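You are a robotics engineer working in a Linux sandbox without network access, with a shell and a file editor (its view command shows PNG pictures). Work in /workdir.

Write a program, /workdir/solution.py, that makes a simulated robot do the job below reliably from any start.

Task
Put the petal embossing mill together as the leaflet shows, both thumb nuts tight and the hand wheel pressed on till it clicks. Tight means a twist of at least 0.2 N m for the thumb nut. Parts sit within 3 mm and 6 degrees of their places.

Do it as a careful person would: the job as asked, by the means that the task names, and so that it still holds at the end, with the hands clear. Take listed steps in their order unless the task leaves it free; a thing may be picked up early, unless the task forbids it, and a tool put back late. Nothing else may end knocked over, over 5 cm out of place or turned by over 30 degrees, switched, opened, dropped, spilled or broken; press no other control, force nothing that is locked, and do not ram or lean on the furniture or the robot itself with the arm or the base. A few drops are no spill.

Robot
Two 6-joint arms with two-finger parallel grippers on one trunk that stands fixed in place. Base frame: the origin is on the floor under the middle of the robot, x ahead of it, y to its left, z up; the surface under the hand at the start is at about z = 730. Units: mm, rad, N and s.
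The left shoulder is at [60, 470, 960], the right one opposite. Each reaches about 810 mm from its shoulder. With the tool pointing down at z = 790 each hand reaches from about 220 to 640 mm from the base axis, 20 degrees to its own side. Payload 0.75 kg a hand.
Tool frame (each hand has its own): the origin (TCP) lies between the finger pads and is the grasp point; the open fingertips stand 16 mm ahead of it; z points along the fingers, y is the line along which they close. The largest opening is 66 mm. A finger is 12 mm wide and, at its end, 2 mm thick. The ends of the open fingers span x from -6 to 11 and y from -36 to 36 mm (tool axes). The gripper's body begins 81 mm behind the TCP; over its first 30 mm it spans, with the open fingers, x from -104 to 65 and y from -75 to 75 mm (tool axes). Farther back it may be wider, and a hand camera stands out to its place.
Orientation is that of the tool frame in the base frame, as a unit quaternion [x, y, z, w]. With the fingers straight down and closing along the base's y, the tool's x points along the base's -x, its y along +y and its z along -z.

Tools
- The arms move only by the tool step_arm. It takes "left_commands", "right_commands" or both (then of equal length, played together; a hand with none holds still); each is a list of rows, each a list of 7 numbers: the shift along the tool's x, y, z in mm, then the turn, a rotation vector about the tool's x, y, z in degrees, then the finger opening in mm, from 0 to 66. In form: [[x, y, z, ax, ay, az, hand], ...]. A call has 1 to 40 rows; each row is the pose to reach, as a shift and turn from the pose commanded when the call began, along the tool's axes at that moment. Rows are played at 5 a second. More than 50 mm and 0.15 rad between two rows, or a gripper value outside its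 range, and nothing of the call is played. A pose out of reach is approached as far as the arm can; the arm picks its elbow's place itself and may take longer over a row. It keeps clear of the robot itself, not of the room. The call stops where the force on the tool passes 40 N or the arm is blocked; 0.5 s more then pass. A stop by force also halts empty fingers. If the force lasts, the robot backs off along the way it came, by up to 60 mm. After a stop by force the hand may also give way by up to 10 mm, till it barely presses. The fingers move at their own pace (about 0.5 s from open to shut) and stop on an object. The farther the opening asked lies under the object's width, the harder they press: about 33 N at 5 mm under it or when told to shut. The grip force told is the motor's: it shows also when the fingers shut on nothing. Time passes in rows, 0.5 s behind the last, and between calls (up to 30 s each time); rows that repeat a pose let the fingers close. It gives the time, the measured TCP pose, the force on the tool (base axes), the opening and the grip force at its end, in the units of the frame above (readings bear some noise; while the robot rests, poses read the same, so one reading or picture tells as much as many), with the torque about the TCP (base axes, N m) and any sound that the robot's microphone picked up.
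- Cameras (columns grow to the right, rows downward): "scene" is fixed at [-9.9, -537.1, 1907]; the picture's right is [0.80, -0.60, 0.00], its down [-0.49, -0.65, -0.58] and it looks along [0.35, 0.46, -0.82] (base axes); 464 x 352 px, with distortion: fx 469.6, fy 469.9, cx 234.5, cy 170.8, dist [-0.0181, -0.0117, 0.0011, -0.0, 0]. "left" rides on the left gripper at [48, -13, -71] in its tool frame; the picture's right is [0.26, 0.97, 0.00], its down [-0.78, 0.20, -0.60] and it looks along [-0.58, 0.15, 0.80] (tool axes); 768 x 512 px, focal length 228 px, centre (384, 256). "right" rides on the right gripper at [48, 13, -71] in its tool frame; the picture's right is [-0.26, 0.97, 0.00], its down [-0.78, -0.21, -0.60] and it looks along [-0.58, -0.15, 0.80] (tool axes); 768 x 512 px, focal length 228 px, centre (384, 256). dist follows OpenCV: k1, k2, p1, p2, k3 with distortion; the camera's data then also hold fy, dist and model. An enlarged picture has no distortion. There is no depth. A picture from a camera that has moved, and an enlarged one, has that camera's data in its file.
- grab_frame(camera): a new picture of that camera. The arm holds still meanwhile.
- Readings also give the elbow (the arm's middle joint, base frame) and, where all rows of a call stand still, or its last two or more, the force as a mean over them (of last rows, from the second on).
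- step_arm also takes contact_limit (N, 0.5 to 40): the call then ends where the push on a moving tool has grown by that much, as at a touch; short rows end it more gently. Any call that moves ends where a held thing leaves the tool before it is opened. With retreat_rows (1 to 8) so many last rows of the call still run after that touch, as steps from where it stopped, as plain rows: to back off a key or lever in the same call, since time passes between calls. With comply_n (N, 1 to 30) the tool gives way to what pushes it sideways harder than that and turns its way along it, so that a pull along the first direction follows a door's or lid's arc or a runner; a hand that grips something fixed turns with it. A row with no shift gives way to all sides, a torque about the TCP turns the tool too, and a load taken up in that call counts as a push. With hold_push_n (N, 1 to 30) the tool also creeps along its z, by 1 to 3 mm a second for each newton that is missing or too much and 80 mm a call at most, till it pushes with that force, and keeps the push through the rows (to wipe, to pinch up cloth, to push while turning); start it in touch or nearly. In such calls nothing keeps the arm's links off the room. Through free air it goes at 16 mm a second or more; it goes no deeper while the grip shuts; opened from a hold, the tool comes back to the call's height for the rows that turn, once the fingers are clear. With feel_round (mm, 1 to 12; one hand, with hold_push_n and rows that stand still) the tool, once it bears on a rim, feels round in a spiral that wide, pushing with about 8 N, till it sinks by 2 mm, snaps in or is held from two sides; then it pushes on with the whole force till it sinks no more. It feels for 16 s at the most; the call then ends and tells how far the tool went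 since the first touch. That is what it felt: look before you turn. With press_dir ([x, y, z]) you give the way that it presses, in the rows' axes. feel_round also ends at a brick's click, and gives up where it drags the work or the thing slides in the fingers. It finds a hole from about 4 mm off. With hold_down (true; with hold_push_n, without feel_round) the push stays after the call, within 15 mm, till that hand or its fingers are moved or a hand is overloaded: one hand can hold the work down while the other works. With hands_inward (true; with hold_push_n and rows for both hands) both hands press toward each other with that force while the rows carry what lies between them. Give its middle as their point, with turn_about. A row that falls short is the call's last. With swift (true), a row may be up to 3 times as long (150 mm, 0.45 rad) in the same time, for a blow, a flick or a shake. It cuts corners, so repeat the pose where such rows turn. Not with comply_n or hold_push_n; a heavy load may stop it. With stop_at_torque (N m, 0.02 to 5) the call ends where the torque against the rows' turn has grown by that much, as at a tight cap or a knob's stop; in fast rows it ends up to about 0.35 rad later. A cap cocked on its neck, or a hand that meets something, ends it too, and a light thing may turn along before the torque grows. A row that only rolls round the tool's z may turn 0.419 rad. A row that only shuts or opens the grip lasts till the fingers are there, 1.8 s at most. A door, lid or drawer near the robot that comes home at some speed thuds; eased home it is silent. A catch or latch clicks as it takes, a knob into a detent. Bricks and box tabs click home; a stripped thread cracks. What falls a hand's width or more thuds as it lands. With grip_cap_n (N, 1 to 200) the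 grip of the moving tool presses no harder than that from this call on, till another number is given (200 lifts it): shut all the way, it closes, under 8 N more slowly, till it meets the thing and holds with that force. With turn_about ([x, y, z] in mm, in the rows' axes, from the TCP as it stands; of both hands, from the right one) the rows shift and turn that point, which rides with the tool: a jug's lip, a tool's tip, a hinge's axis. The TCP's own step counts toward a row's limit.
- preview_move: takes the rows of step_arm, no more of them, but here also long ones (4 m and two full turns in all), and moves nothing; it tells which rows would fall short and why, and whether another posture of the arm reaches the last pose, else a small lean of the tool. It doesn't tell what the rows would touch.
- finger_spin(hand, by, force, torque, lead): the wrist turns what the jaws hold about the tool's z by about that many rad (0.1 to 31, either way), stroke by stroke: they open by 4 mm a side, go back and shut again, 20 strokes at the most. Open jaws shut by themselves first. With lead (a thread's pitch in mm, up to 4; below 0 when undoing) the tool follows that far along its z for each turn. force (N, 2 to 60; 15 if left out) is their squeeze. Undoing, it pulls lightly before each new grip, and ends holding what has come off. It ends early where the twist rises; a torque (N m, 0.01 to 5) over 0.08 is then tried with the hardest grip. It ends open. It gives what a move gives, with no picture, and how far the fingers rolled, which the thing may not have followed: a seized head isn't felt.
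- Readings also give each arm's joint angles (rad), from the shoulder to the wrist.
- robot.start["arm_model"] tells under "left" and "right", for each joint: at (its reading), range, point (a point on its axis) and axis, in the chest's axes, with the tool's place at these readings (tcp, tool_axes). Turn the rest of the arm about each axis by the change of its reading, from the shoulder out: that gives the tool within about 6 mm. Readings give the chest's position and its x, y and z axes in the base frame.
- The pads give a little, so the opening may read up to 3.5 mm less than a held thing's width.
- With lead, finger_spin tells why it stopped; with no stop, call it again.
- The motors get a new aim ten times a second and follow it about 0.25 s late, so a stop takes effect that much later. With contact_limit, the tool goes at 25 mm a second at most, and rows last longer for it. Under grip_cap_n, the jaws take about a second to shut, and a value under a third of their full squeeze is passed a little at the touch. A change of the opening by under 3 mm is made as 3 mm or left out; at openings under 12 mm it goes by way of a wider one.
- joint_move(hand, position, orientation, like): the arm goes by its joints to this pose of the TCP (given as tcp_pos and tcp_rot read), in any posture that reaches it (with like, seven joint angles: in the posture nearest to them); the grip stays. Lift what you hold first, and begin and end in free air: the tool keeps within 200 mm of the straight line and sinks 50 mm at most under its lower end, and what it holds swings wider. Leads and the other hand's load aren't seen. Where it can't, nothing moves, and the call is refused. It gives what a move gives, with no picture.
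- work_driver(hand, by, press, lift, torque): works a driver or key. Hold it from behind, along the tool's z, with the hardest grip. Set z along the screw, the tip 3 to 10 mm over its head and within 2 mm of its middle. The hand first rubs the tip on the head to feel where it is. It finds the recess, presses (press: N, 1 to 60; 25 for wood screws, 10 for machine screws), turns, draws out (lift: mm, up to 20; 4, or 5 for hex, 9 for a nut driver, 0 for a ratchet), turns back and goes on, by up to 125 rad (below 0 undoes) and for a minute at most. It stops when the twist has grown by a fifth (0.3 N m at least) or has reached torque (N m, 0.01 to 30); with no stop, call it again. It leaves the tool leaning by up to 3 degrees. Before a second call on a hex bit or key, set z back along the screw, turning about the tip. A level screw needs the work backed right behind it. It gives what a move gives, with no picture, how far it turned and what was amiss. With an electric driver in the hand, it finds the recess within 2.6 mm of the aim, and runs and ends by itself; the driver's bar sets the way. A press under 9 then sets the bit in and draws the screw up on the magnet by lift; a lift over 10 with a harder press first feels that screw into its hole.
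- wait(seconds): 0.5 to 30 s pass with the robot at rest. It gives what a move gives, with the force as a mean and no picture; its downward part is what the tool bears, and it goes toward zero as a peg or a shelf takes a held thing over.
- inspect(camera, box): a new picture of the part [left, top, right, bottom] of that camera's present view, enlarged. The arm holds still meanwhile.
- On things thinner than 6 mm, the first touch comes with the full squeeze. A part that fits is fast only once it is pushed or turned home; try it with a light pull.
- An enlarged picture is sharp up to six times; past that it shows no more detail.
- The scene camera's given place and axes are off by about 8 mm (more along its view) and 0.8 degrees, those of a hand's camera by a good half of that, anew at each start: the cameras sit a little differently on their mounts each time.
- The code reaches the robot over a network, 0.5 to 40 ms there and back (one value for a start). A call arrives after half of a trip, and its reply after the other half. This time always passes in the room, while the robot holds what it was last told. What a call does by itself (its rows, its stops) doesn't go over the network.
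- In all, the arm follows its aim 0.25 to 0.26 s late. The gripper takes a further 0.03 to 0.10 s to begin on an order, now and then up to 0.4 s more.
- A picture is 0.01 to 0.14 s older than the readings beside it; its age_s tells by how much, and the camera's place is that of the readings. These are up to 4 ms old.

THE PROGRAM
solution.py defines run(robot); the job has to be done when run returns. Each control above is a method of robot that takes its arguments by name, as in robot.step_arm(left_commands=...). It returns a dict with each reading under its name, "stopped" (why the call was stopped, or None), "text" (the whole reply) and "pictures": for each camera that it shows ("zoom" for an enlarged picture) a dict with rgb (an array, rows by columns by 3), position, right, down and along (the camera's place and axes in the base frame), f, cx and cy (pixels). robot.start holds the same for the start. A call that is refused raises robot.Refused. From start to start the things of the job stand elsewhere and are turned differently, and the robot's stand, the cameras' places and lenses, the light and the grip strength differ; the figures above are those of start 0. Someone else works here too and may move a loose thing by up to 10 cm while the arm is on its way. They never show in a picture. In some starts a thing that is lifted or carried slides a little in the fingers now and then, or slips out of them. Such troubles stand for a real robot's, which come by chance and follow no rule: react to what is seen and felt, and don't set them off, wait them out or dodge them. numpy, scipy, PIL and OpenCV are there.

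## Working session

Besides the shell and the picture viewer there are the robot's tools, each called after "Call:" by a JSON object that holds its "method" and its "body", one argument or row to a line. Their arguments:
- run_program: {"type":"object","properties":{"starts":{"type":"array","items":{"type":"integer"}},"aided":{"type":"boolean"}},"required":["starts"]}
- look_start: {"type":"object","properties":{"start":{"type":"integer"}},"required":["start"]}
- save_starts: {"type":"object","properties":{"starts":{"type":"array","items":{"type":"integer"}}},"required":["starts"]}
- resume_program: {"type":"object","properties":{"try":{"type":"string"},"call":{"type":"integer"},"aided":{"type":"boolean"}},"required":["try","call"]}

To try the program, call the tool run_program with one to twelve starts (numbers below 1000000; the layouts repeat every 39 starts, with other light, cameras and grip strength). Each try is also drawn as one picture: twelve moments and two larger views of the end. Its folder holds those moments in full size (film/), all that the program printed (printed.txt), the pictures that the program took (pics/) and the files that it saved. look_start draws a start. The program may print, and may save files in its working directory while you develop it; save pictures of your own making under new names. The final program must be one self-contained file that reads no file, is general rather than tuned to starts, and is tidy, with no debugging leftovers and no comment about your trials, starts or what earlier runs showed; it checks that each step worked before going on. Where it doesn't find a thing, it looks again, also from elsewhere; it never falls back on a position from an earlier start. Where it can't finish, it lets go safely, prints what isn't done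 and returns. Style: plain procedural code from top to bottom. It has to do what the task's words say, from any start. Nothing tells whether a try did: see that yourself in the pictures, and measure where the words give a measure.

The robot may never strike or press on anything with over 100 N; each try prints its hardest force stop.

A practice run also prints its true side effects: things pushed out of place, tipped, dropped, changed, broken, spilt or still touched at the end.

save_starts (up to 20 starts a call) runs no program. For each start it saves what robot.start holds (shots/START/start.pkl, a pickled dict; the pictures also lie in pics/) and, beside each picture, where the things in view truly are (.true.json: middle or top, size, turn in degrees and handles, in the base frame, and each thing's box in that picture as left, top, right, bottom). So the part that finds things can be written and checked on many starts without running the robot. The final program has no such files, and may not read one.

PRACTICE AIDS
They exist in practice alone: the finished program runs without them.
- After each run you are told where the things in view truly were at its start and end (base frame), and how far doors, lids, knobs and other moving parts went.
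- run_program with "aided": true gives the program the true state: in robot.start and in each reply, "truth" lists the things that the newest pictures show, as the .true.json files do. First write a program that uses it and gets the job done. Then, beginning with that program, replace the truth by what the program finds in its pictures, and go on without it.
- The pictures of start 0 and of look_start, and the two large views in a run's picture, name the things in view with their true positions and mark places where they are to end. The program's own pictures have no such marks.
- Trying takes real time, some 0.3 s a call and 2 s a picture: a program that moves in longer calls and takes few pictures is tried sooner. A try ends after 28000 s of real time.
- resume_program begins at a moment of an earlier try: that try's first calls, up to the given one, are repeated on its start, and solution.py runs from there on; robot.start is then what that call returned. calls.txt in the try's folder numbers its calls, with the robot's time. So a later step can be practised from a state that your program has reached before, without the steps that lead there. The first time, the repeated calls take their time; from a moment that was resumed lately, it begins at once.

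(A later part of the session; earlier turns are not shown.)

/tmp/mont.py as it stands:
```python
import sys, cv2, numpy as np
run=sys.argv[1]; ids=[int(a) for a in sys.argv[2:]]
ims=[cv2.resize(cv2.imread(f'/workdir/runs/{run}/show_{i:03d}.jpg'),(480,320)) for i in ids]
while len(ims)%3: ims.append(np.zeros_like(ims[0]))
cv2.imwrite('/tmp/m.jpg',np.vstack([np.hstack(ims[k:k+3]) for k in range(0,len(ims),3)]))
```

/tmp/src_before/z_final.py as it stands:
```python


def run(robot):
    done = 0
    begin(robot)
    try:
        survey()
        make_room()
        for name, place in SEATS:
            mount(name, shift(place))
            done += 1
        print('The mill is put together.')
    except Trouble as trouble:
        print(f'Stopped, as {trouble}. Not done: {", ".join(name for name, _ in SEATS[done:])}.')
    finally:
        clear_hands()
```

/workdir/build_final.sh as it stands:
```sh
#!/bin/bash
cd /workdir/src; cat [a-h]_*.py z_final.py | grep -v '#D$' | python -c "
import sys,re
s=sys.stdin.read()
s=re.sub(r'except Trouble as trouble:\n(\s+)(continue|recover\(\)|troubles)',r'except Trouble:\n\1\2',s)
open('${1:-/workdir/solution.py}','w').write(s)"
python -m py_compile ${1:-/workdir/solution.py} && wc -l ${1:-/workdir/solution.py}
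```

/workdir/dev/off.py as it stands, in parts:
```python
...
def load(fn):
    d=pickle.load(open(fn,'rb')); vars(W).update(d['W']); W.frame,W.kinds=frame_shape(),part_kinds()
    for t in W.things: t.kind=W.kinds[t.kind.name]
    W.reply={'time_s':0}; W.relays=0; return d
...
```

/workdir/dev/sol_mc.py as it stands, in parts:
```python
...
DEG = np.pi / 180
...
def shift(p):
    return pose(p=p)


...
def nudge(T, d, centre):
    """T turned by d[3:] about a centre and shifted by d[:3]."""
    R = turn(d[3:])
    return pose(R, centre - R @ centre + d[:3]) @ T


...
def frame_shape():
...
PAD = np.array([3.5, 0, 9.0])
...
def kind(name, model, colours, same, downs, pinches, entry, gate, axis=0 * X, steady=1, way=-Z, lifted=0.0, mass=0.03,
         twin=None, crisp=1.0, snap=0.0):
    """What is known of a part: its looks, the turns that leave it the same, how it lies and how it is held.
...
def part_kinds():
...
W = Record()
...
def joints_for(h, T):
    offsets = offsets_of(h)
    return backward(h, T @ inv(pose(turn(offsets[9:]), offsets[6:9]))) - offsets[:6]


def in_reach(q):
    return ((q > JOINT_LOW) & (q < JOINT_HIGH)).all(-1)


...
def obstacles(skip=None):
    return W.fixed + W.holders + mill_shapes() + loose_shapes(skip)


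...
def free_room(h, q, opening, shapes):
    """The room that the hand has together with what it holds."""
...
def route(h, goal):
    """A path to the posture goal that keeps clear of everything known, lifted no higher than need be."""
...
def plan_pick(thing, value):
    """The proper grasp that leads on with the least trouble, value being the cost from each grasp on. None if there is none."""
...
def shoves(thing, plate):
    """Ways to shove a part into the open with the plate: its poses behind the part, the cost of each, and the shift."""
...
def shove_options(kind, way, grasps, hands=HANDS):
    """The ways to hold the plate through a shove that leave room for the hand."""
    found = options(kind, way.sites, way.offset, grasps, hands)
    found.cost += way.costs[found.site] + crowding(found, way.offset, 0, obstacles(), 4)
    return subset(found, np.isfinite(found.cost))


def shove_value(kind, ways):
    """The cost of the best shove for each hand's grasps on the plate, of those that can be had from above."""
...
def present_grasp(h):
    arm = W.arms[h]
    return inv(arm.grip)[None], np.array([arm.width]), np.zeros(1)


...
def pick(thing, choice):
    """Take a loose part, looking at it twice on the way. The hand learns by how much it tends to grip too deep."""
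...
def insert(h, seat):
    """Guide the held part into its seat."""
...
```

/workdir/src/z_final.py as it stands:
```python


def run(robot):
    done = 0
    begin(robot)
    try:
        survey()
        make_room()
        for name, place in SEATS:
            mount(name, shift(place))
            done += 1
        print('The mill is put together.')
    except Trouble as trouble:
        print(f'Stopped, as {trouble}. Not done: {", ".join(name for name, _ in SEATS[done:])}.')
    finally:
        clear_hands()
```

```bash
cd /workdir; python3 - <<'EOF'
import sys,pickle,glob,numpy as np
sys.path.insert(0,'/workdir'); import solution
np.set_printoptions(precision=2,suppress=True,linewidth=200)
T=[]
for f in sorted(glob.glob('runs/044_*/state_[369].pkl')):
    d=pickle.load(open(f,'rb'))['W']; T+=[np.abs(a.trim)*57.3 for a in d['arms'].values()]
T=np.array(T).reshape(-1,6); print('trim p50',np.percentile(T,50,0),'p90',np.percentile(T,90,0),'max',T.max(0))
d=pickle.load(open('runs/044_start262/state.pkl','rb'))['W']; print(d['arms']['left'].trim*57.3, d['arms']['right'].trim*57.3)
EOF
grep -E "TROUBLE|found|pick plan|again|relay plan|gone|CHECKPOINT|settle" runs/044_start257/log.txt | sed -n '/CHECKPOINT 1 /,/CHECKPOINT 3 /p' | cut -c1-170 | head -50; grep -B12 -A4 "TROUBLE" runs/044_start247/log.txt | cut -c1-170
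```

```text
trim p50 [0.04 0.09 0.14 0.07 0.07 0.05] p90 [0.09 0.24 0.31 0.24 0.21 0.16] max [0.11 0.35 0.5  0.31 0.31 0.25]
[[ 0.41  0.9   0.9   0.03  0.19 -0.01]
 [-0.07 -0.44  0.04  0.25 -0.09  0.05]] [[ 0.9   0.62 -0.12  0.14  0.9  -0.42]
 [-0.01 -0.9  -0.28  0.16  0.31 -0.15]]
[ 383.8   548] CHECKPOINT 1 time 383.80
[ 383.8   548] pick plan left 1.35 rough False width 19.10 tool z [ 0.31 -0.24 -0.92] x [-0.73  0.57 -0.39] q [ 0.22  0.56  1.9   0.45  0.35 -0.8 ]
[ 391.2   557]   show 47 v70 again 0.87 0.87
[ 391.2   557]    settle [1053, 718] [np.float64(0.86), np.float64(0.74)]
[ 391.2   557]  seen again [ 0.36 -0.24  0.62] [0.   0.29 0.18]
[ 392.9   559]   show 48 v71 again 0.85 0.85
[ 392.9   559]    settle [1729] [np.float64(0.81)]
[ 392.9   559]  seen again [ 0.16 -0.16 -0.33] [0.06 0.07 0.01]
[ 426.4   618] CHECKPOINT 2 time 426.40
[ 426.4   618] pick plan right 2.34 rough False width 19.10 tool z [-0.51  0.49 -0.71] x [ 0.51 -0.49 -0.71] q [ 0.46  1.05  1.06  0.68  1.4  -2.23]
[ 438.2   632]   show 61 v81 again 0.77 0.27
[ 439.5   634] TROUBLE the bearing block is not where it was
[ 443.9   642]    settle [686, 308] [np.float64(0.82), np.float64(0.6)]
[ 443.9   642] found bearing block [ 447.61 -135.15  756.3 ] up [-0.   -0.01  1.  ] yaw -43.53
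[ 443.9   642] pick plan right 2.39 rough False width 19.10 tool z [-0.52  0.48 -0.71] x [ 0.51 -0.49 -0.71] q [ 0.46  1.05  1.06  0.67  1.42 -2.22]
[ 448.5   648]   show 63 v85 again 0.75 0.28
[ 449.8   653] TROUBLE the bearing block is not where it was
[ 455.8   662]    settle [558, 178] [np.float64(0.79), np.float64(0.53)]
[ 455.8   662] found bearing block [ 447.49 -135.38  756.34] up [-0.   -0.01  1.  ] yaw -43.63
[ 455.8   662] pick plan right 2.40 rough False width 19.10 tool z [-0.52  0.49 -0.71] x [ 0.51 -0.49 -0.71] q [ 0.46  1.05  1.06  0.68  1.41 -2.23]
[ 460.5   667]   show 66 v90 again 0.76 0.27
[ 461.8   673] TROUBLE the bearing block is not where it was
[ 467.8   681]    settle [562, 189] [np.float64(0.79), np.float64(0.54)]
[ 467.8   681] found bearing block [ 447.47 -135.21  756.46] up [-0.   -0.01  1.  ] yaw -43.61
[ 467.8   681] pick plan right 2.39 rough False width 19.10 tool z [-0.52  0.49 -0.71] x [ 0.51 -0.49 -0.71] q [ 0.46  1.05  1.06  0.68  1.41 -2.23]
[ 472.5   686]   show 69 v95 again 0.76 0.26
[ 473.8   691] TROUBLE the bearing block is not where it was
[ 479.6   698]    settle [568, 185] [np.float64(0.79), np.float64(0.54)]
[ 479.6   698] found bearing block [ 447.2  -135.4   756.49] up [-0.   -0.01  1.  ] yaw -43.60
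[ 479.6   698] pick plan right 2.42 rough False width 19.10 tool z [-0.52  0.49 -0.71] x [ 0.51 -0.49 -0.71] q [ 0.46  1.05  1.07  0.68  1.41 -2.23]
[ 484.2   704]   show 72 v100 again 0.77 0.28
[ 485.5   706] TROUBLE the bearing block is not where it was
[ 489.8   714]    settle [568, 181] [np.float64(0.79), np.float64(0.54)]
[ 489.8   714] found bearing block [ 447.45 -135.44  756.39] up [0.   0.01 1.  ] yaw 136.41
[ 489.8   714] pick plan right 2.41 rough False width 19.10 tool z [-0.52  0.49 -0.71] x [ 0.51 -0.49 -0.71] q [ 0.46  1.05  1.06  0.68  1.41 -2.23]
[ 494.5   719]   show 74 v104 again 0.77 0.28
[ 495.8   722] TROUBLE the bearing block is not where it was
[ 500.1   729]    settle [570, 186] [np.float64(0.79), np.float64(0.54)]
[ 500.1   729] found bearing block [ 447.61 -135.59  756.5 ] up [-0.   -0.01  1.  ] yaw -43.59
[ 500.1   729] pick plan right 2.40 rough False width 19.10 tool z [-0.45  0.42 -0.79] x [-0.57  0.55  0.61] q [0.49 1.   1.1  0.56 1.33 0.96]
[ 512.5   741]   show 76 v108 again 0.76 0.76
[ 512.5   741]    settle [625, 174] [np.float64(0.73), np.float64(0.5)]
[ 512.5   741]  seen again [4.01 1.48 2.81] [ 0.87 -0.49 -0.65]
[ 514.3   745]   show 77 v109 again 0.80 0.80
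[ 514.3   745]    settle [1277] [np.float64(0.72)]
[ 514.3   745]  seen again [-0.08 -0.13  0.14] [-0.25  0.29  0.2 ]
[ 550.4   819] CHECKPOINT 3 time 550.40
[ 843.2  1502]   closed 24.60 [-14.   15.5  -0.5] [-0.18 -0.14 -0.03]
[ 845.4  1508]   stroke -43.65 miss [-1.61  0.31 -1.59] [ 0.81 -0.22 -1.35] F [17.6, -15.5, -3.6] M [0.34, 0.02, 0.59] twist 0.42 24.40 None grip 33.10
[ 848.7  1514]   show 172 v165 frame 0.68
[ 848.7  1514]   frame left 0.68 [ 3.17  0.13 -1.01] [0.91 0.43 1.33] 6.98
[ 848.7  1514]  frame seen True
[ 848.7  1514]   show 173 v164 seat 0.88
[ 848.7  1514]  seat thumb nut 0.88 [-2.14  2.42  0.44] [-0.09  0.18  0.  ] True True
[ 856.7  1525]   show 174 v167 frame 0.74
[ 856.7  1525]   frame left 0.74 [-0.89  1.01 -2.84] [-0.23  0.18  0.4 ] 1.05
[ 856.7  1525]  frame seen True
[ 856.7  1525]   show 175 v166 seat 0.72
[ 856.7  1525]  seat thumb nut 0.72 [-1.5   1.49  2.72] [-0.33 -1.69 -0.  ] True True
[ 856.7  1525] TROUBLE the thumb nut does not come tight
[ 856.7  1526] strokes left 2.32 angle -105.00 tool z [ 0.48  0.14 -0.87] x [-0.83 -0.25 -0.5 ] q [ 0.82  0.79  1.   -0.5   1.15  1.28] [ 0.68  0.6   1.34 -0.02  0.67  0.
[ 863.6  1534]   show 176 v168 nut 0.85
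[ 865.6  1537]   show 177 v169 nut 0.92
[ 865.6  1537]  nut at [ 17.17  63.52 124.23] so far 0
```

```bash
cd /workdir; ./build_final.sh /workdir/dev/sol_mc.py; cat > /tmp/a262.py <<'EOF'
import sys
sys.argv=['x','0']
exec(open('/workdir/dev/t_all.py').read().split("files={}")[0])
kinds=part_kinds()
vars(W).update(pickle.load(open('/workdir/runs/044_start262/state_0.pkl','rb'))['W']); W.frame,W.kinds,W.relays,W.lost_at=frame_shape(),kinds,0,None
for t in W.things: t.made_way_for=None; t.kind=kinds[t.kind.name]
feed=[t for t in W.things if t.kind.name=='feed table'][0]; feed.T[:2,3]=349.7,-1.9
blk=min([t for t in W.things if t.kind.name=='pressure block'],key=lambda t:t.T[1,3]); plate=[t for t in W.things if t.kind.name=='bridge plate'][0]
ways=shoves(blk,plate.kind.model); value=shove_value(plate.kind,ways); print('ways',[(w.offset,len(w.sites)) for w in ways],np.sort(value.ravel())[:12])
c=plan_pick(plate,value); h=pick(plate,c); arm=W.arms[h]; g0=arm.grip.copy(); print(h,c.cost)
for trial in range(6):
    arm.grip=nudge(g0,np.r_[rng.normal(0,0.6,3),rng.normal(0,0.4*DEG,3)],PAD) if trial else g0
    out=[]
    for way in ways:
        f=shove_options(plate.kind,way,present_grasp(h),[h])
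        for i in np.argsort(f.cost)[:2]:
            q=joints_for(h,shift(35*Z)@f.T[i]); t0=time.time()
            rooms=[free_room(h,q[None],56,s)[0].round(1) for s in (obstacles(),W.leaflet,W.unseen)]
            up=joints_for(h,shift(np.outer(np.arange(35,200,20),Z))@f.T[i])
            try: p=route(h,q); r='ok min %.1f'%free_room(h,p,56,obstacles()+W.leaflet).min()
            except Trouble: r='NOWAY'
            out.append(f'{way.offset} {f.cost[i]:.1f} {np.array(rooms)} {r} up {free_room(h,up,56,obstacles()+W.leaflet)} reach {in_reach(up)*1}')
    print(trial,*out,sep='\n   ',flush=True)
EOF
timeout 200 python3 /tmp/a262.py 2>&1 | cut -c1-230
```

```text
2162 /workdir/dev/sol_mc.py
ways [(array([  0., 163.,   0.]), 105), (array([ -86.8, -103.4,    0. ]), 23), (array([ -41.4, -113.7,    0. ]), 58), (array([  -0., -149.,    0.]), 107), (array([  51., -140.,    0.]), 54)] [7.5 7.5 7.6 7.6 7.8 7.8 7.8 7.8 8.2 8.
left 18.99873756114244
0
1
2
3
4
5
```

```bash
cd /workdir; sed -n '/^def find_again/,/^def forget/p' src/e_world.py; sed -n '/^def fit_part/,/^def /p' src/*.py | head -40; python3 /tmp/mont.py 044_start257 61 62 63 76; sed -i 's/^c=plan_pick(plate,value); h=pick(plate,c);.*/h="left"; g=np.argmin(value[0]); arm=W.arms[h]; arm.held,arm.width,arm.opening,arm.fingers=plate,56,56,0; g0=inv(plate.kind.grasps[g]); arm.q=np.array([0.42,0.75,1.55,0.52,1.33,0.7]); print(value.min(1))/' /tmp/a262.py; sed -i 's/range(6)/range(4)/' /tmp/a262.py; timeout 200 python3 /tmp/a262.py 2>&1 | cut -c1-230
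```

```text
def find_again(thing, views):
    """Find a part near where it is thought to lie, in views of which the first is the newest."""
    kind, V = thing.kind, views[0]
    others, centre = covers(V, thing) + mill_shapes(), middle_of(kind.model, thing.T)
    poses = [nudge(thing.T, np.r_[0, 0, 0, a * DEG * Z], centre) for a in (0, -5, 5)]
    best = best_match(V, kind, poses, 12, others, keep=3)
    show(V, kind.model, best.T, others, f'again {best.score:.2f} {best.quality:.2f}') #D
    still = np.linalg.norm(middle_of(kind.model, best.T) - centre) < 4
    if best.quality < 0.45 and best.score < (0.65 if still else 0.9):
        return False
    thing.T = settle(views if still else views[:1], kind, best.T, others)
    return True


def note_holder(kind, T):
    """A part that lies above the board has its holder under it."""
    low, centre = carry(T, kind.model.corners)[:, 2].min(), middle_of(kind.model, T)
    if kind.lifted and low > W.board[2, 3] + 3 and not any(np.linalg.norm(U[:2, 3] - centre[:2]) < 30 for _, U in W.holders):
        top = centre[2] - 3 * (kind.name == 'bridge plate') - W.board[2, 3]
        half = [13, 0.62 * (kind.model.high - kind.model.centre)[1] + 5]
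        yaw = np.arctan2(-T[0, 1], T[1, 1])
        holder = solid([box(-half[0], half[0], -half[1], half[1], 0, top)])
        W.holders.append((holder, pose(turn(yaw * Z), np.r_[centre[:2], W.board[2, 3]])))


def note_wood(V, unexplained):
    """Take wooden things on the board for obstacles."""
    top = W.board[2, 3]
    on_board = silhouette(V, [(solid([box(-155, 155, -395, 395, -1, 0)]), W.board)])
    for place, pixels in blobs(V, colours(V)['wood'] & unexplained & on_board, top + 12, (200, 2500)):
        steep = unit(V.eye - place)[2] > 0.75
        if steep and not any(np.linalg.norm(U[:2, 3] - place[:2]) < 60 for _, U in W.holders):
            low, high = [cv2.convexHull((on_plane(V, pixels, z) - place)[:, :2].astype(np.float32)) for z in (top, top + 20)]
            area, outline = cv2.intersectConvexConvex(low, high)
            if area > 60:
                W.holders.append((solid([prism(outline[:, 0], 2, 0, 24)]), shift(np.r_[place[:2], top])))
                log('holder at', place, area) #D


def missing(name):
    return sum(n == name for n, _ in SEATS) - sum(t.kind.name == name for t in W.things)


def forget(thing, T):
def fit_part(views, kind, T, prior, others, widths=(9, 6, 4, 2.5, 1.5, 1.2)):
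    """Refine a part's pose. A round part is kept from turning about its own axis."""
    axis = np.r_[0, 0, 0, T[:3, :3] @ kind.axis]
    fit = refine(views, kind.model, T, Record(T=prior.T, weight=prior.weight + 1e7 * np.outer(axis, axis)), others, widths)
    fit.score /= kind.crisp
    return fit


def best_match(V, kind, poses, reach, others, sd=(6, 8), keep=4):
ways [(array([  0., 163.,   0.]), 105), (array([ -86.8, -103.4,    0. ]), 23), (array([ -41.4, -113.7,    0. ]), 58), (array([  -0., -149.,    0.]), 107), (array([  51., -140.,    0.]), 54)] [7.5 7.5 7.6 7.6 7.8 7.8 7.8 7.8 8.2 8.
[inf 7.5]
0
1
2
3
```

```bash
cd /workdir; wc -l src/*.py; cat src/h_finish.py
```

```text
   153 src/a_geom.py
   260 src/b_models.py
   187 src/c_vision.py
   318 src/d_motion.py
   431 src/e_world.py
   280 src/f_plan.py
   446 src/g_steps.py
   123 src/h_finish.py
    55 src/y_debug.py
    40 src/z_exp10.py
    26 src/z_exp11.py
    45 src/z_exp12.py
    61 src/z_exp13.py
    38 src/z_exp4.py
    41 src/z_exp5.py
    39 src/z_exp6.py
    65 src/z_exp7.py
    45 src/z_exp8.py
    26 src/z_exp9.py
    16 src/z_final.py
    23 src/z_test1.py
    23 src/z_test2.py
    23 src/z_test3.py
  2764 total


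# ---------------------------------------------------------------- screwing a nut down

TWIST, SLIP_TWIST, MOST_TURNS, LAST_STROKE = 0.33, 0.28, 9.5, -45 * DEG


def see_nut(h, thing):
    """Where the nut sits on its stud, as this hand's camera sees it."""
    V = look_at(h, thing)
    others, upright = covers(V, thing) + mill_shapes(), shift(thing.T[:3, 3])
    fit = fit_part([V], thing.kind, upright, belief(upright, 3, 0.5), others, (14, 9, 6, 4, 2.5, 1.5, 1.2))
    if fit.score < 0.5:
        fit = best_match(V, thing.kind, [upright], 12, others)
    show(V, thing.kind.model, fit.T, others, f'nut {fit.score:.2f}') #D
    if fit.score < 0.45:
        raise Trouble('the thumb nut is not to be seen on its stud')
    thing.T = fit.T
    return fit.T[:3, 3]


def stroke(h, centre, angle, **options):
    """Grip the nut and turn it, bearing down a little. Gives how far it went and whether it resisted."""
    arm = W.arms[h]
    set_fingers(h, 0)
    log('  closed', arm.opening, arm.force, arm.torque) #D
    if abs(arm.opening - arm.width + 1.5) > 3:
        raise Trouble('the fingers missed the thumb nut')
    start = tool_pose(h)
    poses = arc(start, centre, angle)
    poses[:, 2, 3] -= np.minimum(0.5 * np.arange(len(poses)), 1.5)
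    reply = drive(h, joints_for(h, poses[1:]), **options)
    done = rotvec(inv(poses[len(poses) // 2]) @ tool_pose(h)) @ start[2, :3] + angle * (len(poses) // 2) / (len(poses) - 1)
    twist = np.dot(reply[h + '_wrist_torque'], tool_pose(h)[:3, 2]) / tool_pose(h)[2, 2]
    log('  stroke', done / DEG, 'miss', gap(tool_pose(h), poses[-1])[:3], gap(tool_pose(h), poses[-1])[3:] / DEG, 'F', reply[h + '_ft_force'], 'M', reply[h + '_wrist_torque'], 'twist', twist, arm.opening, reply['stopped'], 'grip', reply[h + '_finger_force']) #D
    return done, twist > SLIP_TWIST or bool(reply['stopped'])


def tighten(thing, seat):
    """Screw a nut down stroke by stroke until it sits on the bridge and resists.

    The joints' friction can end a stroke early, so a last one goes on regardless, until the pads slide round the nut.
    """
    h, hold, angle = plan_strokes(thing.kind, seat)
    arm, resisted, tight = W.arms[h], [], False
    arm.width, arm.fingers = thing.kind.widths[0], thing.kind.widths[0] + 13
    travel(h, joints_for(h, shift(thing.T[:3, 3]) @ hold @ shift(-BACK_OFF * Z)))
    glide(h, shift(see_nut(h, thing)) @ hold @ shift(-12 * Z), 8)
    try:
        while not tight and -angle * len(resisted) < 2 * np.pi * MOST_TURNS:
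            centre = see_nut(h, thing)
            log(' nut at', carry(inv(frame_pose()), [centre])[0], 'so far', len(resisted)); truth_log(h) #D
            if np.linalg.norm(gap(tool_pose(h), shift(centre) @ hold)[:3]) > 2:
                arrive(h, shift(centre) @ hold, hold[:3, 2], 1.2)
            if sum(resisted[-3:]) == 2:
                stroke(h, centre, LAST_STROKE)
                tight = True
            else:
                done, hard = stroke(h, centre, angle, stop_at_torque=TWIST)
                resisted.append(hard)
                set_fingers(h, arm.width + 13)
                drive(h, joints_for(h, arc(shift(centre) @ hold, centre, done)[::-1]))
    finally:
        doubt_frame()
        let_go(h, 13)
    truth_log(h) #D
    lowered = shift((BRIDGE_TOP - THREAD_TOP) * Z) @ seat
    if not tight or not check_seat(h, thing, lowered):
        raise Trouble('the thumb nut does not come tight')
    return lowered


# ---------------------------------------------------------------- the job

def make_room():
    """Before the mill grows, bring the parts that it would hem in out into the open, the easiest first."""
    for _ in range(ATTEMPTS):
        hemmed_in = [t for t in W.things if not t.kind.lifted and late_pick(t, t.T, []) is None]
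        if holding() or not hemmed_in:
            break
        thing = min(hemmed_in, key=lambda t: (rough_pick(t) or Record(cost=np.inf)).cost)
        log('hemmed in', thing.kind.name, thing.T[:3, 3]) #D
        value, W.relays = seat_value(thing.kind, shift(dict(SEATS)[thing.kind.name])), 0
        try:
            h = take(thing, value)
            if h:
                put_down(h, value)
        except Trouble as trouble:
            log('TROUBLE', trouble) #D
            recover()


def mount(name, seat):
    """Put one part in its seat, trying again after a trouble."""
    thing, troubles, W.relays = None, 0, 0
    for _ in range(3 * ATTEMPTS):
        try:
            thing = thing or put_in(name, seat)
            if thing:
                thing.seat = tighten(thing, seat) if name == 'thumb nut' else seat
                return
        except Trouble as trouble:
            log('TROUBLE', trouble) #D
            troubles += 1
            if troubles == ATTEMPTS:
                raise
            recover()
    raise Trouble(f'no grasp brings the {name} to its place')


def clear_hands():
    """Lay down what is still held, at worst on the spot, and take both hands away from the work."""
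    for h in sorted(SIDE, key=lambda h: W.arms[h].held is None):
        for attempt in range(6):
            try:
                if W.arms[h].held and attempt < 2:
                    put_down(h)
                if W.arms[h].held:
                    set_down(h, 250 if attempt < 4 else 1)
                travel(h, home(h), alone=False)
                break
            except Trouble:
                recover()
```

```bash
cd /workdir; cat src/g_steps.py
```

```text
# ---------------------------------------------------------------- taking and laying down

ATTEMPTS, SHORT_STAGE, FIRMEST_PUSH = 12, 2.5, 32.0


def holding():
    return next((h for h, arm in W.arms.items() if arm.held), None)


def let_go(h, play):
    """Open the fingers by play and draw the hand back along them."""
    arm = W.arms[h]
    thing, arm.held = arm.held, None
    if thing:
        thing.T = tool_pose(h) @ arm.grip
    set_fingers(h, max(arm.width, arm.opening if thing else 0) + play)
    glide(h, tool_pose(h) @ shift(-BACK_OFF * Z), 8)


def pick(thing, choice):
    """Take a loose part, looking at it twice on the way. The hand learns by how much it tends to grip too deep."""
    h, kind, arm = choice.h, thing.kind, W.arms[choice.h]
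    hold, views = inv(thing.T) @ choice.T, []
    log('pick plan', choice.h, choice.cost, 'rough', choice.rough, 'width', choice.width, 'tool z', choice.T[:3, 2], 'x', choice.T[:3, 0], 'q', joints_for(choice.h, choice.T)) #D
    arm.fingers, arm.width = WIDE_OPEN, choice.width
    travel(h, joints_for(h, choice.T @ shift(-BACK_OFF * Z)))
    for back in (22, 12):
        before = thing.T @ shift(kind.model.centre)
        views.insert(0, look_at(h, thing))
        if not find_again(thing, views):
            forget(thing, thing.T)
            glide(h, tool_pose(h) @ shift(-(BACK_OFF - 22) * (back < 22) * Z - 5 * Z))
            scan(look(h))
            raise Trouble(f'the {kind.name} is not where it was')
        moved = gap(before, thing.T @ shift(kind.model.centre))
        log(' seen again', moved[:3], moved[3:] / DEG) #D
        if np.linalg.norm(moved[:3]) > 12 or np.linalg.norm(moved[3:]) > 12 * DEG:
            raise Trouble(f'the {kind.name} lies differently now')
        arm.fingers = min(WIDE_OPEN, choice.width + 13)
        T = thing.T @ hold @ shift(-arm.too_deep * Z)
        if back == 22:
            glide(h, T @ shift(-back * Z))
    try:
        for attempt in range(3):
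            arrive(h, T @ shift(-back * Z), T[:3, 2], 1.0)
            push(h, T[:3, 2], back)
            if np.linalg.norm(gap(tool_pose(h), T)[:3]) < 1.8 + attempt / 2:
                break
        set_fingers(h, 0)
        log(' gripped', arm.opening, 'of', choice.width, W.reply[h + '_finger_force']) #D
        if not choice.final - 5 < arm.opening < choice.width + 2.5:
            raise Trouble(f'the fingers missed the {kind.name}')
    except Trouble:
        let_go(h, 13)
        raise
    grip = shift(-arm.too_deep * Z) @ inv(tool_pose(h)) @ thing.T
    centred = shift(-carry(grip @ hold, [PAD])[0, 1] * Y) @ grip
    arm.held, arm.goes, arm.width, arm.grip = thing, 0, choice.final, choice.grip if choice.rough else centred
    glide(h, shift(30 * Z) @ tool_pose(h), 7)
    V = look_at(h, thing)
    if choice.rough:
        askew = V.tool @ between(arm.grip, centred, np.linspace(0, 1, 5))
        arm.grip = inv(V.tool) @ best_match(V, kind, askew, 12, covers(V, thing) + mill_shapes(), keep=6).T
    measure_grip(h, [V])
    if choice.rough:
        return h
    if not held_fast(h):
        set_down(h, 30)
        raise Trouble(f'the {kind.name} has slid in the fingers')
    deeper = carry(centred @ hold, [PAD])[0, 2] - carry(arm.grip @ hold, [PAD])[0, 2]
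    arm.too_deep = np.clip(arm.too_deep + 0.4 * np.clip(deeper, -2, 2), -0.5, 3)
    log('  too deep', h, deeper, arm.too_deep) #D
    return h


def measure_grip(h, views):
    """See how the held part sits between the fingers. It may have slid along them and swung about the line between them."""
    arm, V = W.arms[h], views[0]
    kind, guess = arm.held.kind, V.tool @ arm.grip
    others, axes, pinch = covers(V, arm.held) + mill_shapes(), V.tool[:3, :3], carry(V.tool, [PAD])[0]
    fits = [fit_part(views, kind, guess, belief(guess, [3, 0.8, 3], 1.5, axes), others, (4, 2.5, 1.5, 1.2))]
    far, fine = (9, 6, 4, 2.5, 1.5, 1.2), (4, 2.5, 1.5, 1.2)
    for slide, swings, reach, widths in ((0, (0, -4, 4), 5, fine), *[(s, range(-48, 49, 6), 14, far) for s in (0, 13, 26)]):
        swung = [nudge(shift(slide * axes[:, 2]) @ guess, np.r_[0, 0, 0, a * DEG * axes[:, 1]], pinch) for a in swings]
        more = [fit_part(views, kind, T, belief(T, [4, 1.2, 4], [2, 3, 2], axes), others, widths)
                for T in sweep(V, kind.model, swung, reach, others, 5)]
        fits += [f for f in more if distance(kind.model, carry(inv(f.T), [pinch]))[0] < 14]
        fit = max(fits, key=lambda f: f.evidence + 0.12 * abs(f.evidence) * (f is fits[0]))
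        if fit.score > 0.62:
            break
    change = gap(arm.grip @ shift(kind.model.centre), inv(V.tool) @ fit.T @ shift(kind.model.centre)) #D
    show(V, kind.model, fit.T, others, f'grip {fit.score:.2f}'); log(' grip', fit.score, fit is fits[0], change[:3], change[3:] / DEG, 'opening', arm.opening) #D
    if fit.score > 0.35:
        arm.grip = inv(V.tool) @ fit.T


def held_fast(h):
    """Whether the pads are still near a place at which the held part is meant to be held."""
    arm, kind = W.arms[h], W.arms[h].held.kind
    places = carry(arm.grip @ kind.same[:, None] @ kind.grasps[np.isfinite(kind.costs)], [PAD])
    log('  off pinch', np.linalg.norm(places - PAD, axis=-1).min()) #D
    return np.linalg.norm(places - PAD, axis=-1).min() < 11


def put_down(h, value=None):
    """Lay the held part on the board, ready for a better grasp."""
    arm, W.relays = W.arms[h], W.relays + 1
    for _ in range(3):
        choice = plan_relay(h, value)
        site = choice.T @ arm.grip
        travel(h, joints_for(h, shift(60 * Z) @ choice.T) if in_reach(joints_for(h, shift(60 * Z) @ choice.T))
               else joints_for(h, shift(30 * Z) @ choice.T))
        scan(look(h))
        if clearance(carry(site[None], arm.held.kind.model.skin), 0, W.holders + mill_shapes() + loose_shapes())[0] > 10:
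            break
    measure_grip(h, [look_at(h, arm.held)])
    arrive(h, shift(6 * Z) @ site @ inv(arm.grip), -Z, 2.5)
    set_down(h, 14)


def set_down(h, depth):
    """Lower the held part until it is borne, and let go of it."""
    push(h, -Z, depth, 2.0)
    let_go(h, 9)


def push(h, way, depth, lag=3.0, careful=0):
    """Go on along way in stages, until depth or until the tool is held up. So many stages at first are short ones."""
    rest = depth - SHORT_STAGE * careful
    count = int(rest / 6.1) + 1
    for stage in [SHORT_STAGE] * careful + [rest / count] * count:
        if advance(h, stage * way) > lag:
            break


def shove(h, thing, ways):
    """Shove a part into the open with the plate in the hand. Gives whether the grasp on the plate allowed it."""
    arm, plate, best = W.arms[h], W.arms[h].held, None
    for way in ways:
        found = shove_options(plate.kind, way, present_grasp(h), [h])
        if len(found.cost) and (best is None or found.cost.min() < best.cost):
            best = subset(found, np.argmin(found.cost))
            best.offset = way.offset
    if best is None:
        return False
    log('shove', best.cost, best.offset, 'tool z', best.T[:3, 2], 'plate', (best.T @ arm.grip)[:3, 1], 'q', joints_for(h, best.T)) #D
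    site = best.T @ arm.grip
    travel(h, joints_for(h, shift(35 * Z) @ best.T))
    measure_grip(h, [look_at(h, plate)])
    arrive(h, site @ inv(arm.grip), -Z, 2.5)
    forget(thing, shift(best.offset) @ thing.T)
    glide(h, shift(best.offset) @ site @ inv(arm.grip), 6)
    log(' shoved', gap(tool_pose(h), shift(best.offset) @ site @ inv(arm.grip))[:3]); show(look(h), plate.kind.model, tool_pose(h) @ arm.grip, [], 'shoved') #D
    glide(h, shift(35 * Z - 8 * unit(best.offset)) @ tool_pose(h), 7)
    return True


def rake(thing):
    """Fetch a part that the fingers cannot get at with the bridge plate, if that is still loose. Gives whether it was tried."""
    plate = next((t for t in W.things if t.kind.name == 'bridge plate' and t.seat is None and t is not thing), None)
    ways = plate and shoves(thing, plate.kind.model)
    value = shove_value(plate.kind, ways) if ways else np.inf
    if not np.isfinite(value).any():
        return False
    for _ in range(3):
        h = take(plate, value)
        if h and shove(h, thing, ways):
            put_down(h)
            search([thing.kind.name], [W.lost_at])
            break
        if h:
            put_down(h, value)
    return True


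def clear_round(thing):
    """Lay the nearest neighbour of a part elsewhere, unless it has made way already. Gives whether there was one to be had."""
    neighbours = [t for t in loose_things() if t is not thing and t.made_way_for is not thing]
    for other in sorted(neighbours, key=lambda t: np.linalg.norm(gap(t.T, thing.T)[:3])):
        choice = np.linalg.norm(gap(other.T, thing.T)[:3]) < 150 and plan_pick(other, np.zeros((2, len(other.kind.grasps))))
        if choice:
            put_down(pick(other, choice))
            other.made_way_for = thing
            return True
    return False


def take(thing, value):
    """Take a part in a grasp that leads on. Gives the hand, or None if the part was hemmed in and only room was made."""
    choice = plan_pick(thing, value)
    if choice:
        return pick(thing, choice)
    choice = rough_pick(thing)
    log('rough', choice and choice.cost) #D
    if choice is None or (choice.cost > 5 and W.relays < 4):
        there = see_again(thing)
        if there and (rake(thing) or clear_round(thing)):
            return None
        choice = there and rough_pick(thing)
    if not choice:
        forget(thing, thing.T)
        raise Trouble(f'there is no way to take the {thing.kind.name}')
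    return put_down(pick(thing, choice), value)


# ---------------------------------------------------------------- fitting parts in

def see_mill(h, seat, size):
    """Look at a seat, close up and whole. Gives the views and the frame's pose in them."""
    views = [look(h, seat, size), look(h)]
    F = sight_frame(views[::-1])
    if F is None and find_frame(views[1]):
        F = sight_frame([place_view(V) for V in views[::-1]])
    log(' frame seen', F is not None) #D
    return views, F


def share_in_view(h, q):
    """How much of the frame the held part would leave in view in a posture."""
    arm = W.arms[h]
    V = place_view(Record(hand=h, q=q, f=arm.focal, c=np.array([384, 256]), size=np.array([768, 512]),
                          gripper=gripper(arm.opening, 1)))
    return len(visible(V, W.frame, frame_pose(), covers(V) + seated_shapes(), 9999)) / len(W.frame.at)


def peek(h):
    """Step aside to see the frame past the held part, and come back."""
    arm, here = W.arms[h], tool_pose(h)
    shifts = np.vstack([ring(r, z, 8) for r, z in ((50, 10), (90, 25))])
    turns = np.vstack([ring(0.3, z, 4) for z in (-0.5, 0, 0.5)])
    q = joints_for(h, pose(turn(turns) @ here[:3, :3], here[:3, 3] + shifts[:, None]).reshape(-1, 4, 4))
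    q = q[(strain(q) < 2) & (np.abs(q - arm.q).max(1) < 1.2)]
    q = q[free_room(h, q, arm.opening, obstacles() + W.leaflet) > 12]
    worth = np.array([share_in_view(h, p) for p in q]) - 0.02 * strain(q) - 0.02 * np.abs(q - arm.q).sum(1)
    for i in np.argsort(-worth)[:12:4]:
        travel(h, q[i])
        log(' peek', worth[i], share_in_view(h, q[i]), gap(here, tool_pose(h))) #D
        if see_mill(h, frame_pose()[:3, 3] + 80 * Z, 100)[1] is not None:
            return travel(h, joints_for(h, here))
    raise Trouble('the frame is not to be seen')


def aim(h, seat):
    """The tool pose that has the held part in its seat, by new pictures, and whether they show the frame well."""
    arm = W.arms[h]
    model = arm.held.kind.model
    here, there = middle_of(model, tool_pose(h) @ arm.grip), middle_of(model, frame_pose() @ seat)
    views, F = see_mill(h, 0.7 * here + 0.3 * there, 1.3 * model.radius + 0.4 * np.linalg.norm(here - there) + 8)
    seen = F is not None
    if not seen:
        prior = belief(frame_pose(), 0.4, 0.15)
        F = refine(views, W.frame, prior.T, prior, covers(views[0]) + seated_shapes(), (3, 2, 1.2)).T
        log(' sliver', gap(frame_pose(), F)[:3], gap(frame_pose(), F)[3:] / DEG) #D
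    measure_grip(h, views)
    show(views[0], [(model, views[0].tool @ arm.grip), (W.frame, F)], None, covers(views[0]) + mill_shapes(), 'aim') #D
    T = F @ seat @ inv(arm.grip)
    if not held_fast(h) or np.linalg.norm(gap(tool_pose(h), T)[3:]) > 15 * DEG:
        raise Trouble(f'the {arm.held.kind.name} has shifted in the fingers')
    return T, seen


def bring(h, seat):
    """Carry the held part before its seat. Gives the seat as this grasp meets it, or None if the grasp does not suit.

    A grasp gets three goes. The more often the part has been laid down, the less room is asked for the hand.
    """
    arm, kind = W.arms[h], W.arms[h].held.kind
    found = seat_options(kind, seat, present_grasp(h), [h], 0.5 - min(W.relays, 6) / 2)
    arm.goes += 1
    if not len(found.cost) or not held_fast(h) or arm.goes > 3:
        return None
    rise = -(kind.entry + 20) * frame_pose()[:3, :3] @ kind.way
    choice = subset(found, np.argmin(found.cost + crowding(found, rise, 7, loose_shapes(), -50)))
    log('bring', choice.cost, 'tool z', choice.T[:3, 2], 'x', choice.T[:3, 0], 'q', joints_for(h, choice.T)) #D
    travel(h, joints_for(h, shift(rise) @ choice.T))
    return seat @ kind.same[choice.same]


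def press_home(h, way):
    """Push the held part along way, harder and harder, until it clicks. Gives whether it did.

    Shoulder and elbow are left to their friction, which bears the push and would else swamp the force reading.
    """
    arm = W.arms[h]
    light, levers = arm.q + lead(h, arm.q, 0.7 * arm.way), lever_arms(h, arm.q)
    round_waist = unit(levers[:, 0])
    for force in range(4, 46, 3):
        if clicked():
            break
        check_stop(h, command(h, light + SOFTNESS * [1, 0, 0.17, 1, 1, 1] * (levers.T @ way) * force / 1000))
        log('   press', force, arm.force, 'real', -arm.force @ round_waist / (way @ round_waist), gap(tool_pose(h, arm.goal), tool_pose(h))[:3]) #D
        if -arm.force @ round_waist / (way @ round_waist) > FIRMEST_PUSH:
            break
    anchor(h)
    doubt_frame()
    return clicked()


def clicked():
    return 'snap' in W.heard or 'click' in W.heard


def short_of(h, T, way):
    return gap(tool_pose(h), T)[:3] @ way


def coax(h, T, way, short, firm):
    """Bear on a part that is held up on its way to T and urge it to every side in turn.

    Gives T, if firm moved to where the part has found its guide, or None if it stays stuck.
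    """
    enough, found = max(short_of(h, T, way) - 3, short), None
    for k in range(12 if short_of(h, T, way) > short + 2 else 4):
        side = (k > 0) * (1.2 + 0.15 * k) * turn(2.4 * k * way) @ unit(np.cross(way, X))
        bear(h, shift(side - short_of(h, T, way) * way) @ T, (5 if firm else 3.5) * way + firm * side, way + side / 2)
        log('   coax', k, 'side', side, 'left', gap(tool_pose(h), T)[:3], gap(tool_pose(h), T)[3:] / DEG, 'force', W.arms[h].force) #D
        if short_of(h, T, way) < enough:
            T = found = shift(0.7 * firm * np.cross(way, np.cross(gap(T, tool_pose(h))[:3], way))) @ T
            break
    bear(h, shift(-short_of(h, T, way) * way) @ T, 0 * way, way)
    return found


def work_in(h, T, way, short):
    """Take the tool along way until it is at most so short of T, or stuck. A level way is gone more gently."""
    firm = way[2] < -0.5
    for count in range(12):
        depth = short_of(h, T, way) + 3
        if firm:
            push(h, way, depth, careful=2 * (count == 0))
        else:
            push(h, way, depth - short, 2.0, int((depth - short) / SHORT_STAGE))
        if short_of(h, T, way) >= short:
            T = coax(h, T, way, short, firm)
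        if T is None or short_of(h, T, way) < short:
            break


def insert(h, seat):
    """Guide the held part into its seat."""
    kind, W.heard = W.arms[h].held.kind, ''
    T, seen = aim(h, seat)
    if not seen:
        peek(h)
        T = aim(h, seat)[0]
    way = frame_pose()[:3, :3] @ kind.way
    outside = shift(-(kind.entry + 15) * way) @ T
    try:
        arrive(h, shift(-(kind.entry + 6) * way) @ T, way, 1.2)
        if kind.entry > kind.gate + 5:
            glide(h, shift(-(kind.gate + 4) * way) @ T, 7)
        for attempt in range(2):
            T = aim(h, seat)[0]
            arrive(h, shift(-kind.gate * way) @ T, way, 0.55)
            work_in(h, T, way, 1.5 + kind.snap)
            left = short_of(h, aim(h, seat)[0], way)
            log(' pushed', kind.name, 'of', kind.gate, 'left', left) #D
            if left < 2.5 + kind.snap and (not kind.snap or press_home(h, way)):
                return
            glide(h, shift(-(kind.gate + 2 - left) * way) @ tool_pose(h), 5)
        raise Trouble(f'the {kind.name} does not go in')
    except Trouble:
        glide(h, shift(short_of(h, outside, way) * way) @ tool_pose(h), 6)
        raise


def check_seat(h, thing, seat):
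    """See whether a part just let go lies in its seat. In doubt, look once more from elsewhere, and all round the seat."""
    kind = thing.kind
    for again in (False, True):
        if again:
            h = go_and_see(middle_of(kind.model, thing.T), 190, [(h, W.arms[h].q)], [h, W.arms[h].other])
        views, F = see_mill(h, middle_of(kind.model, thing.T), 1.3 * kind.model.radius + 15)
        T = (frame_pose() if F is None else F) @ seat
        others, centre = covers(views[0], thing) + mill_shapes(), middle_of(kind.model, T)
        starts = [T] + sweep(views[0], kind.model, [T], 6, others, 2)
        fits = [fit_part(views, kind, U, belief(U, 2.5, 3), others) for U in starts]
        if again and max(f.score for f in fits) < 0.55:
            tilts = np.vstack([ring(a * DEG, 0, 8) for a in (0.1, 20, 40)])
            askew = [nudge(T, np.r_[0, 0, z, tilt], centre) for tilt in tilts for z in (-12, 8)]
            more = [fit_part(views, kind, U, belief(U, 6, 8), others) for U in sweep(views[0], kind.model, askew, 25, others, 8)]
            fits += [f for f in more if f.score > 0.6]
        fit = max(fits, key=lambda f: f.evidence + 0.1 * abs(f.evidence) * (f is fits[0]))
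        miss = gap(T @ shift(kind.model.centre), fit.T @ shift(kind.model.centre))
        miss[3:] -= T[:3, :3] @ kind.axis * (miss[3:] @ T[:3, :3] @ kind.axis)
        show(views[0], kind.model, fit.T, others, f'seat {fit.score:.2f}'); log(' seat', kind.name, fit.score, miss[:3], miss[3:] / DEG, fit is fits[0], F is not None) #D
        thing.T = fit.T
        if fit.score > 0.4 and np.linalg.norm(miss[:3]) < 3 + kind.snap / 2 and np.linalg.norm(miss[3:]) < 6 * DEG:
            return True
    return False


def back_out(h):
    """Move a hand that is caught a little way, so that it and its part rub against as little as may be."""
    arm, here, shapes = W.arms[h], tool_pose(h), obstacles()
    if free_room(h, arm.q[None], arm.opening, shapes)[0] < 1:
        skin = np.vstack([hand_skin(arm.opening)[0]] + ([carry(arm.grip, arm.held.kind.model.skin)] if arm.held else []))
        shifts = np.vstack([ring(30, 0, 12), ring(21, 21, 8), [30 * Z]])
        points = carry(here, skin) + shifts[:, None, None] * np.array([0.2, 0.5, 1])[:, None, None]
        room = clearance(points.reshape(-1, 1, 3), 0, shapes, 3.0).reshape(len(shifts), -1).mean(1)
        goals = shift(shifts) @ here
        log('back out', shifts[np.argmax(room + in_reach(joints_for(h, goals)))], (3 - room) * 1000) #D
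        glide(h, goals[np.argmax(room + in_reach(joints_for(h, goals)))], 5)


def recover():
    """After a trouble: a hand that has lost its part opens, and the part is to be looked for. A hand that is caught backs out."""
    doubt_frame()
    for h, arm in W.arms.items():
        if arm.held and take_in(W.robot.wait(seconds=0.5)) and has_slipped(arm):
            forget(arm.held, tool_pose(h) @ arm.grip)
            arm.held, arm.fingers = None, WIDE_OPEN
        try:
            back_out(h)
        except Trouble:
            continue


def choose(name, seat):
    """The loose part of this kind that is stuck in the seat, else the one that lies most to the seat's side."""
    if missing(name) > 0:
        search([name], [] if W.lost_at is None else [W.lost_at])
    loose = [t for t in W.things if t.kind.name == name and t.seat is None]
    if not loose:
        raise Trouble(f'no {name} is to be found')
    return max(loose, key=lambda t: (np.linalg.norm(gap(frame_pose() @ seat, t.T)[:3]) < 45, t.T[1, 3] * seat[1, 3]))


def put_in(name, seat):
    """One go at bringing a part to its seat. Gives the part, or None if it was only laid down for a better grasp."""
    value = seat_value(W.kinds[name], seat)
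    h = holding() or take(choose(name, seat), value)
    if h is None:
        return None
    if W.arms[h].held.kind.name != name:
        return put_down(h)
    thing, as_held = W.arms[h].held, bring(h, seat)
    if as_held is None:
        return put_down(h, value)
    insert(h, as_held)
    let_go(h, 7)
    if not check_seat(h, thing, as_held):
        raise Trouble(f'the {name} does not sit right')
    return thing
```

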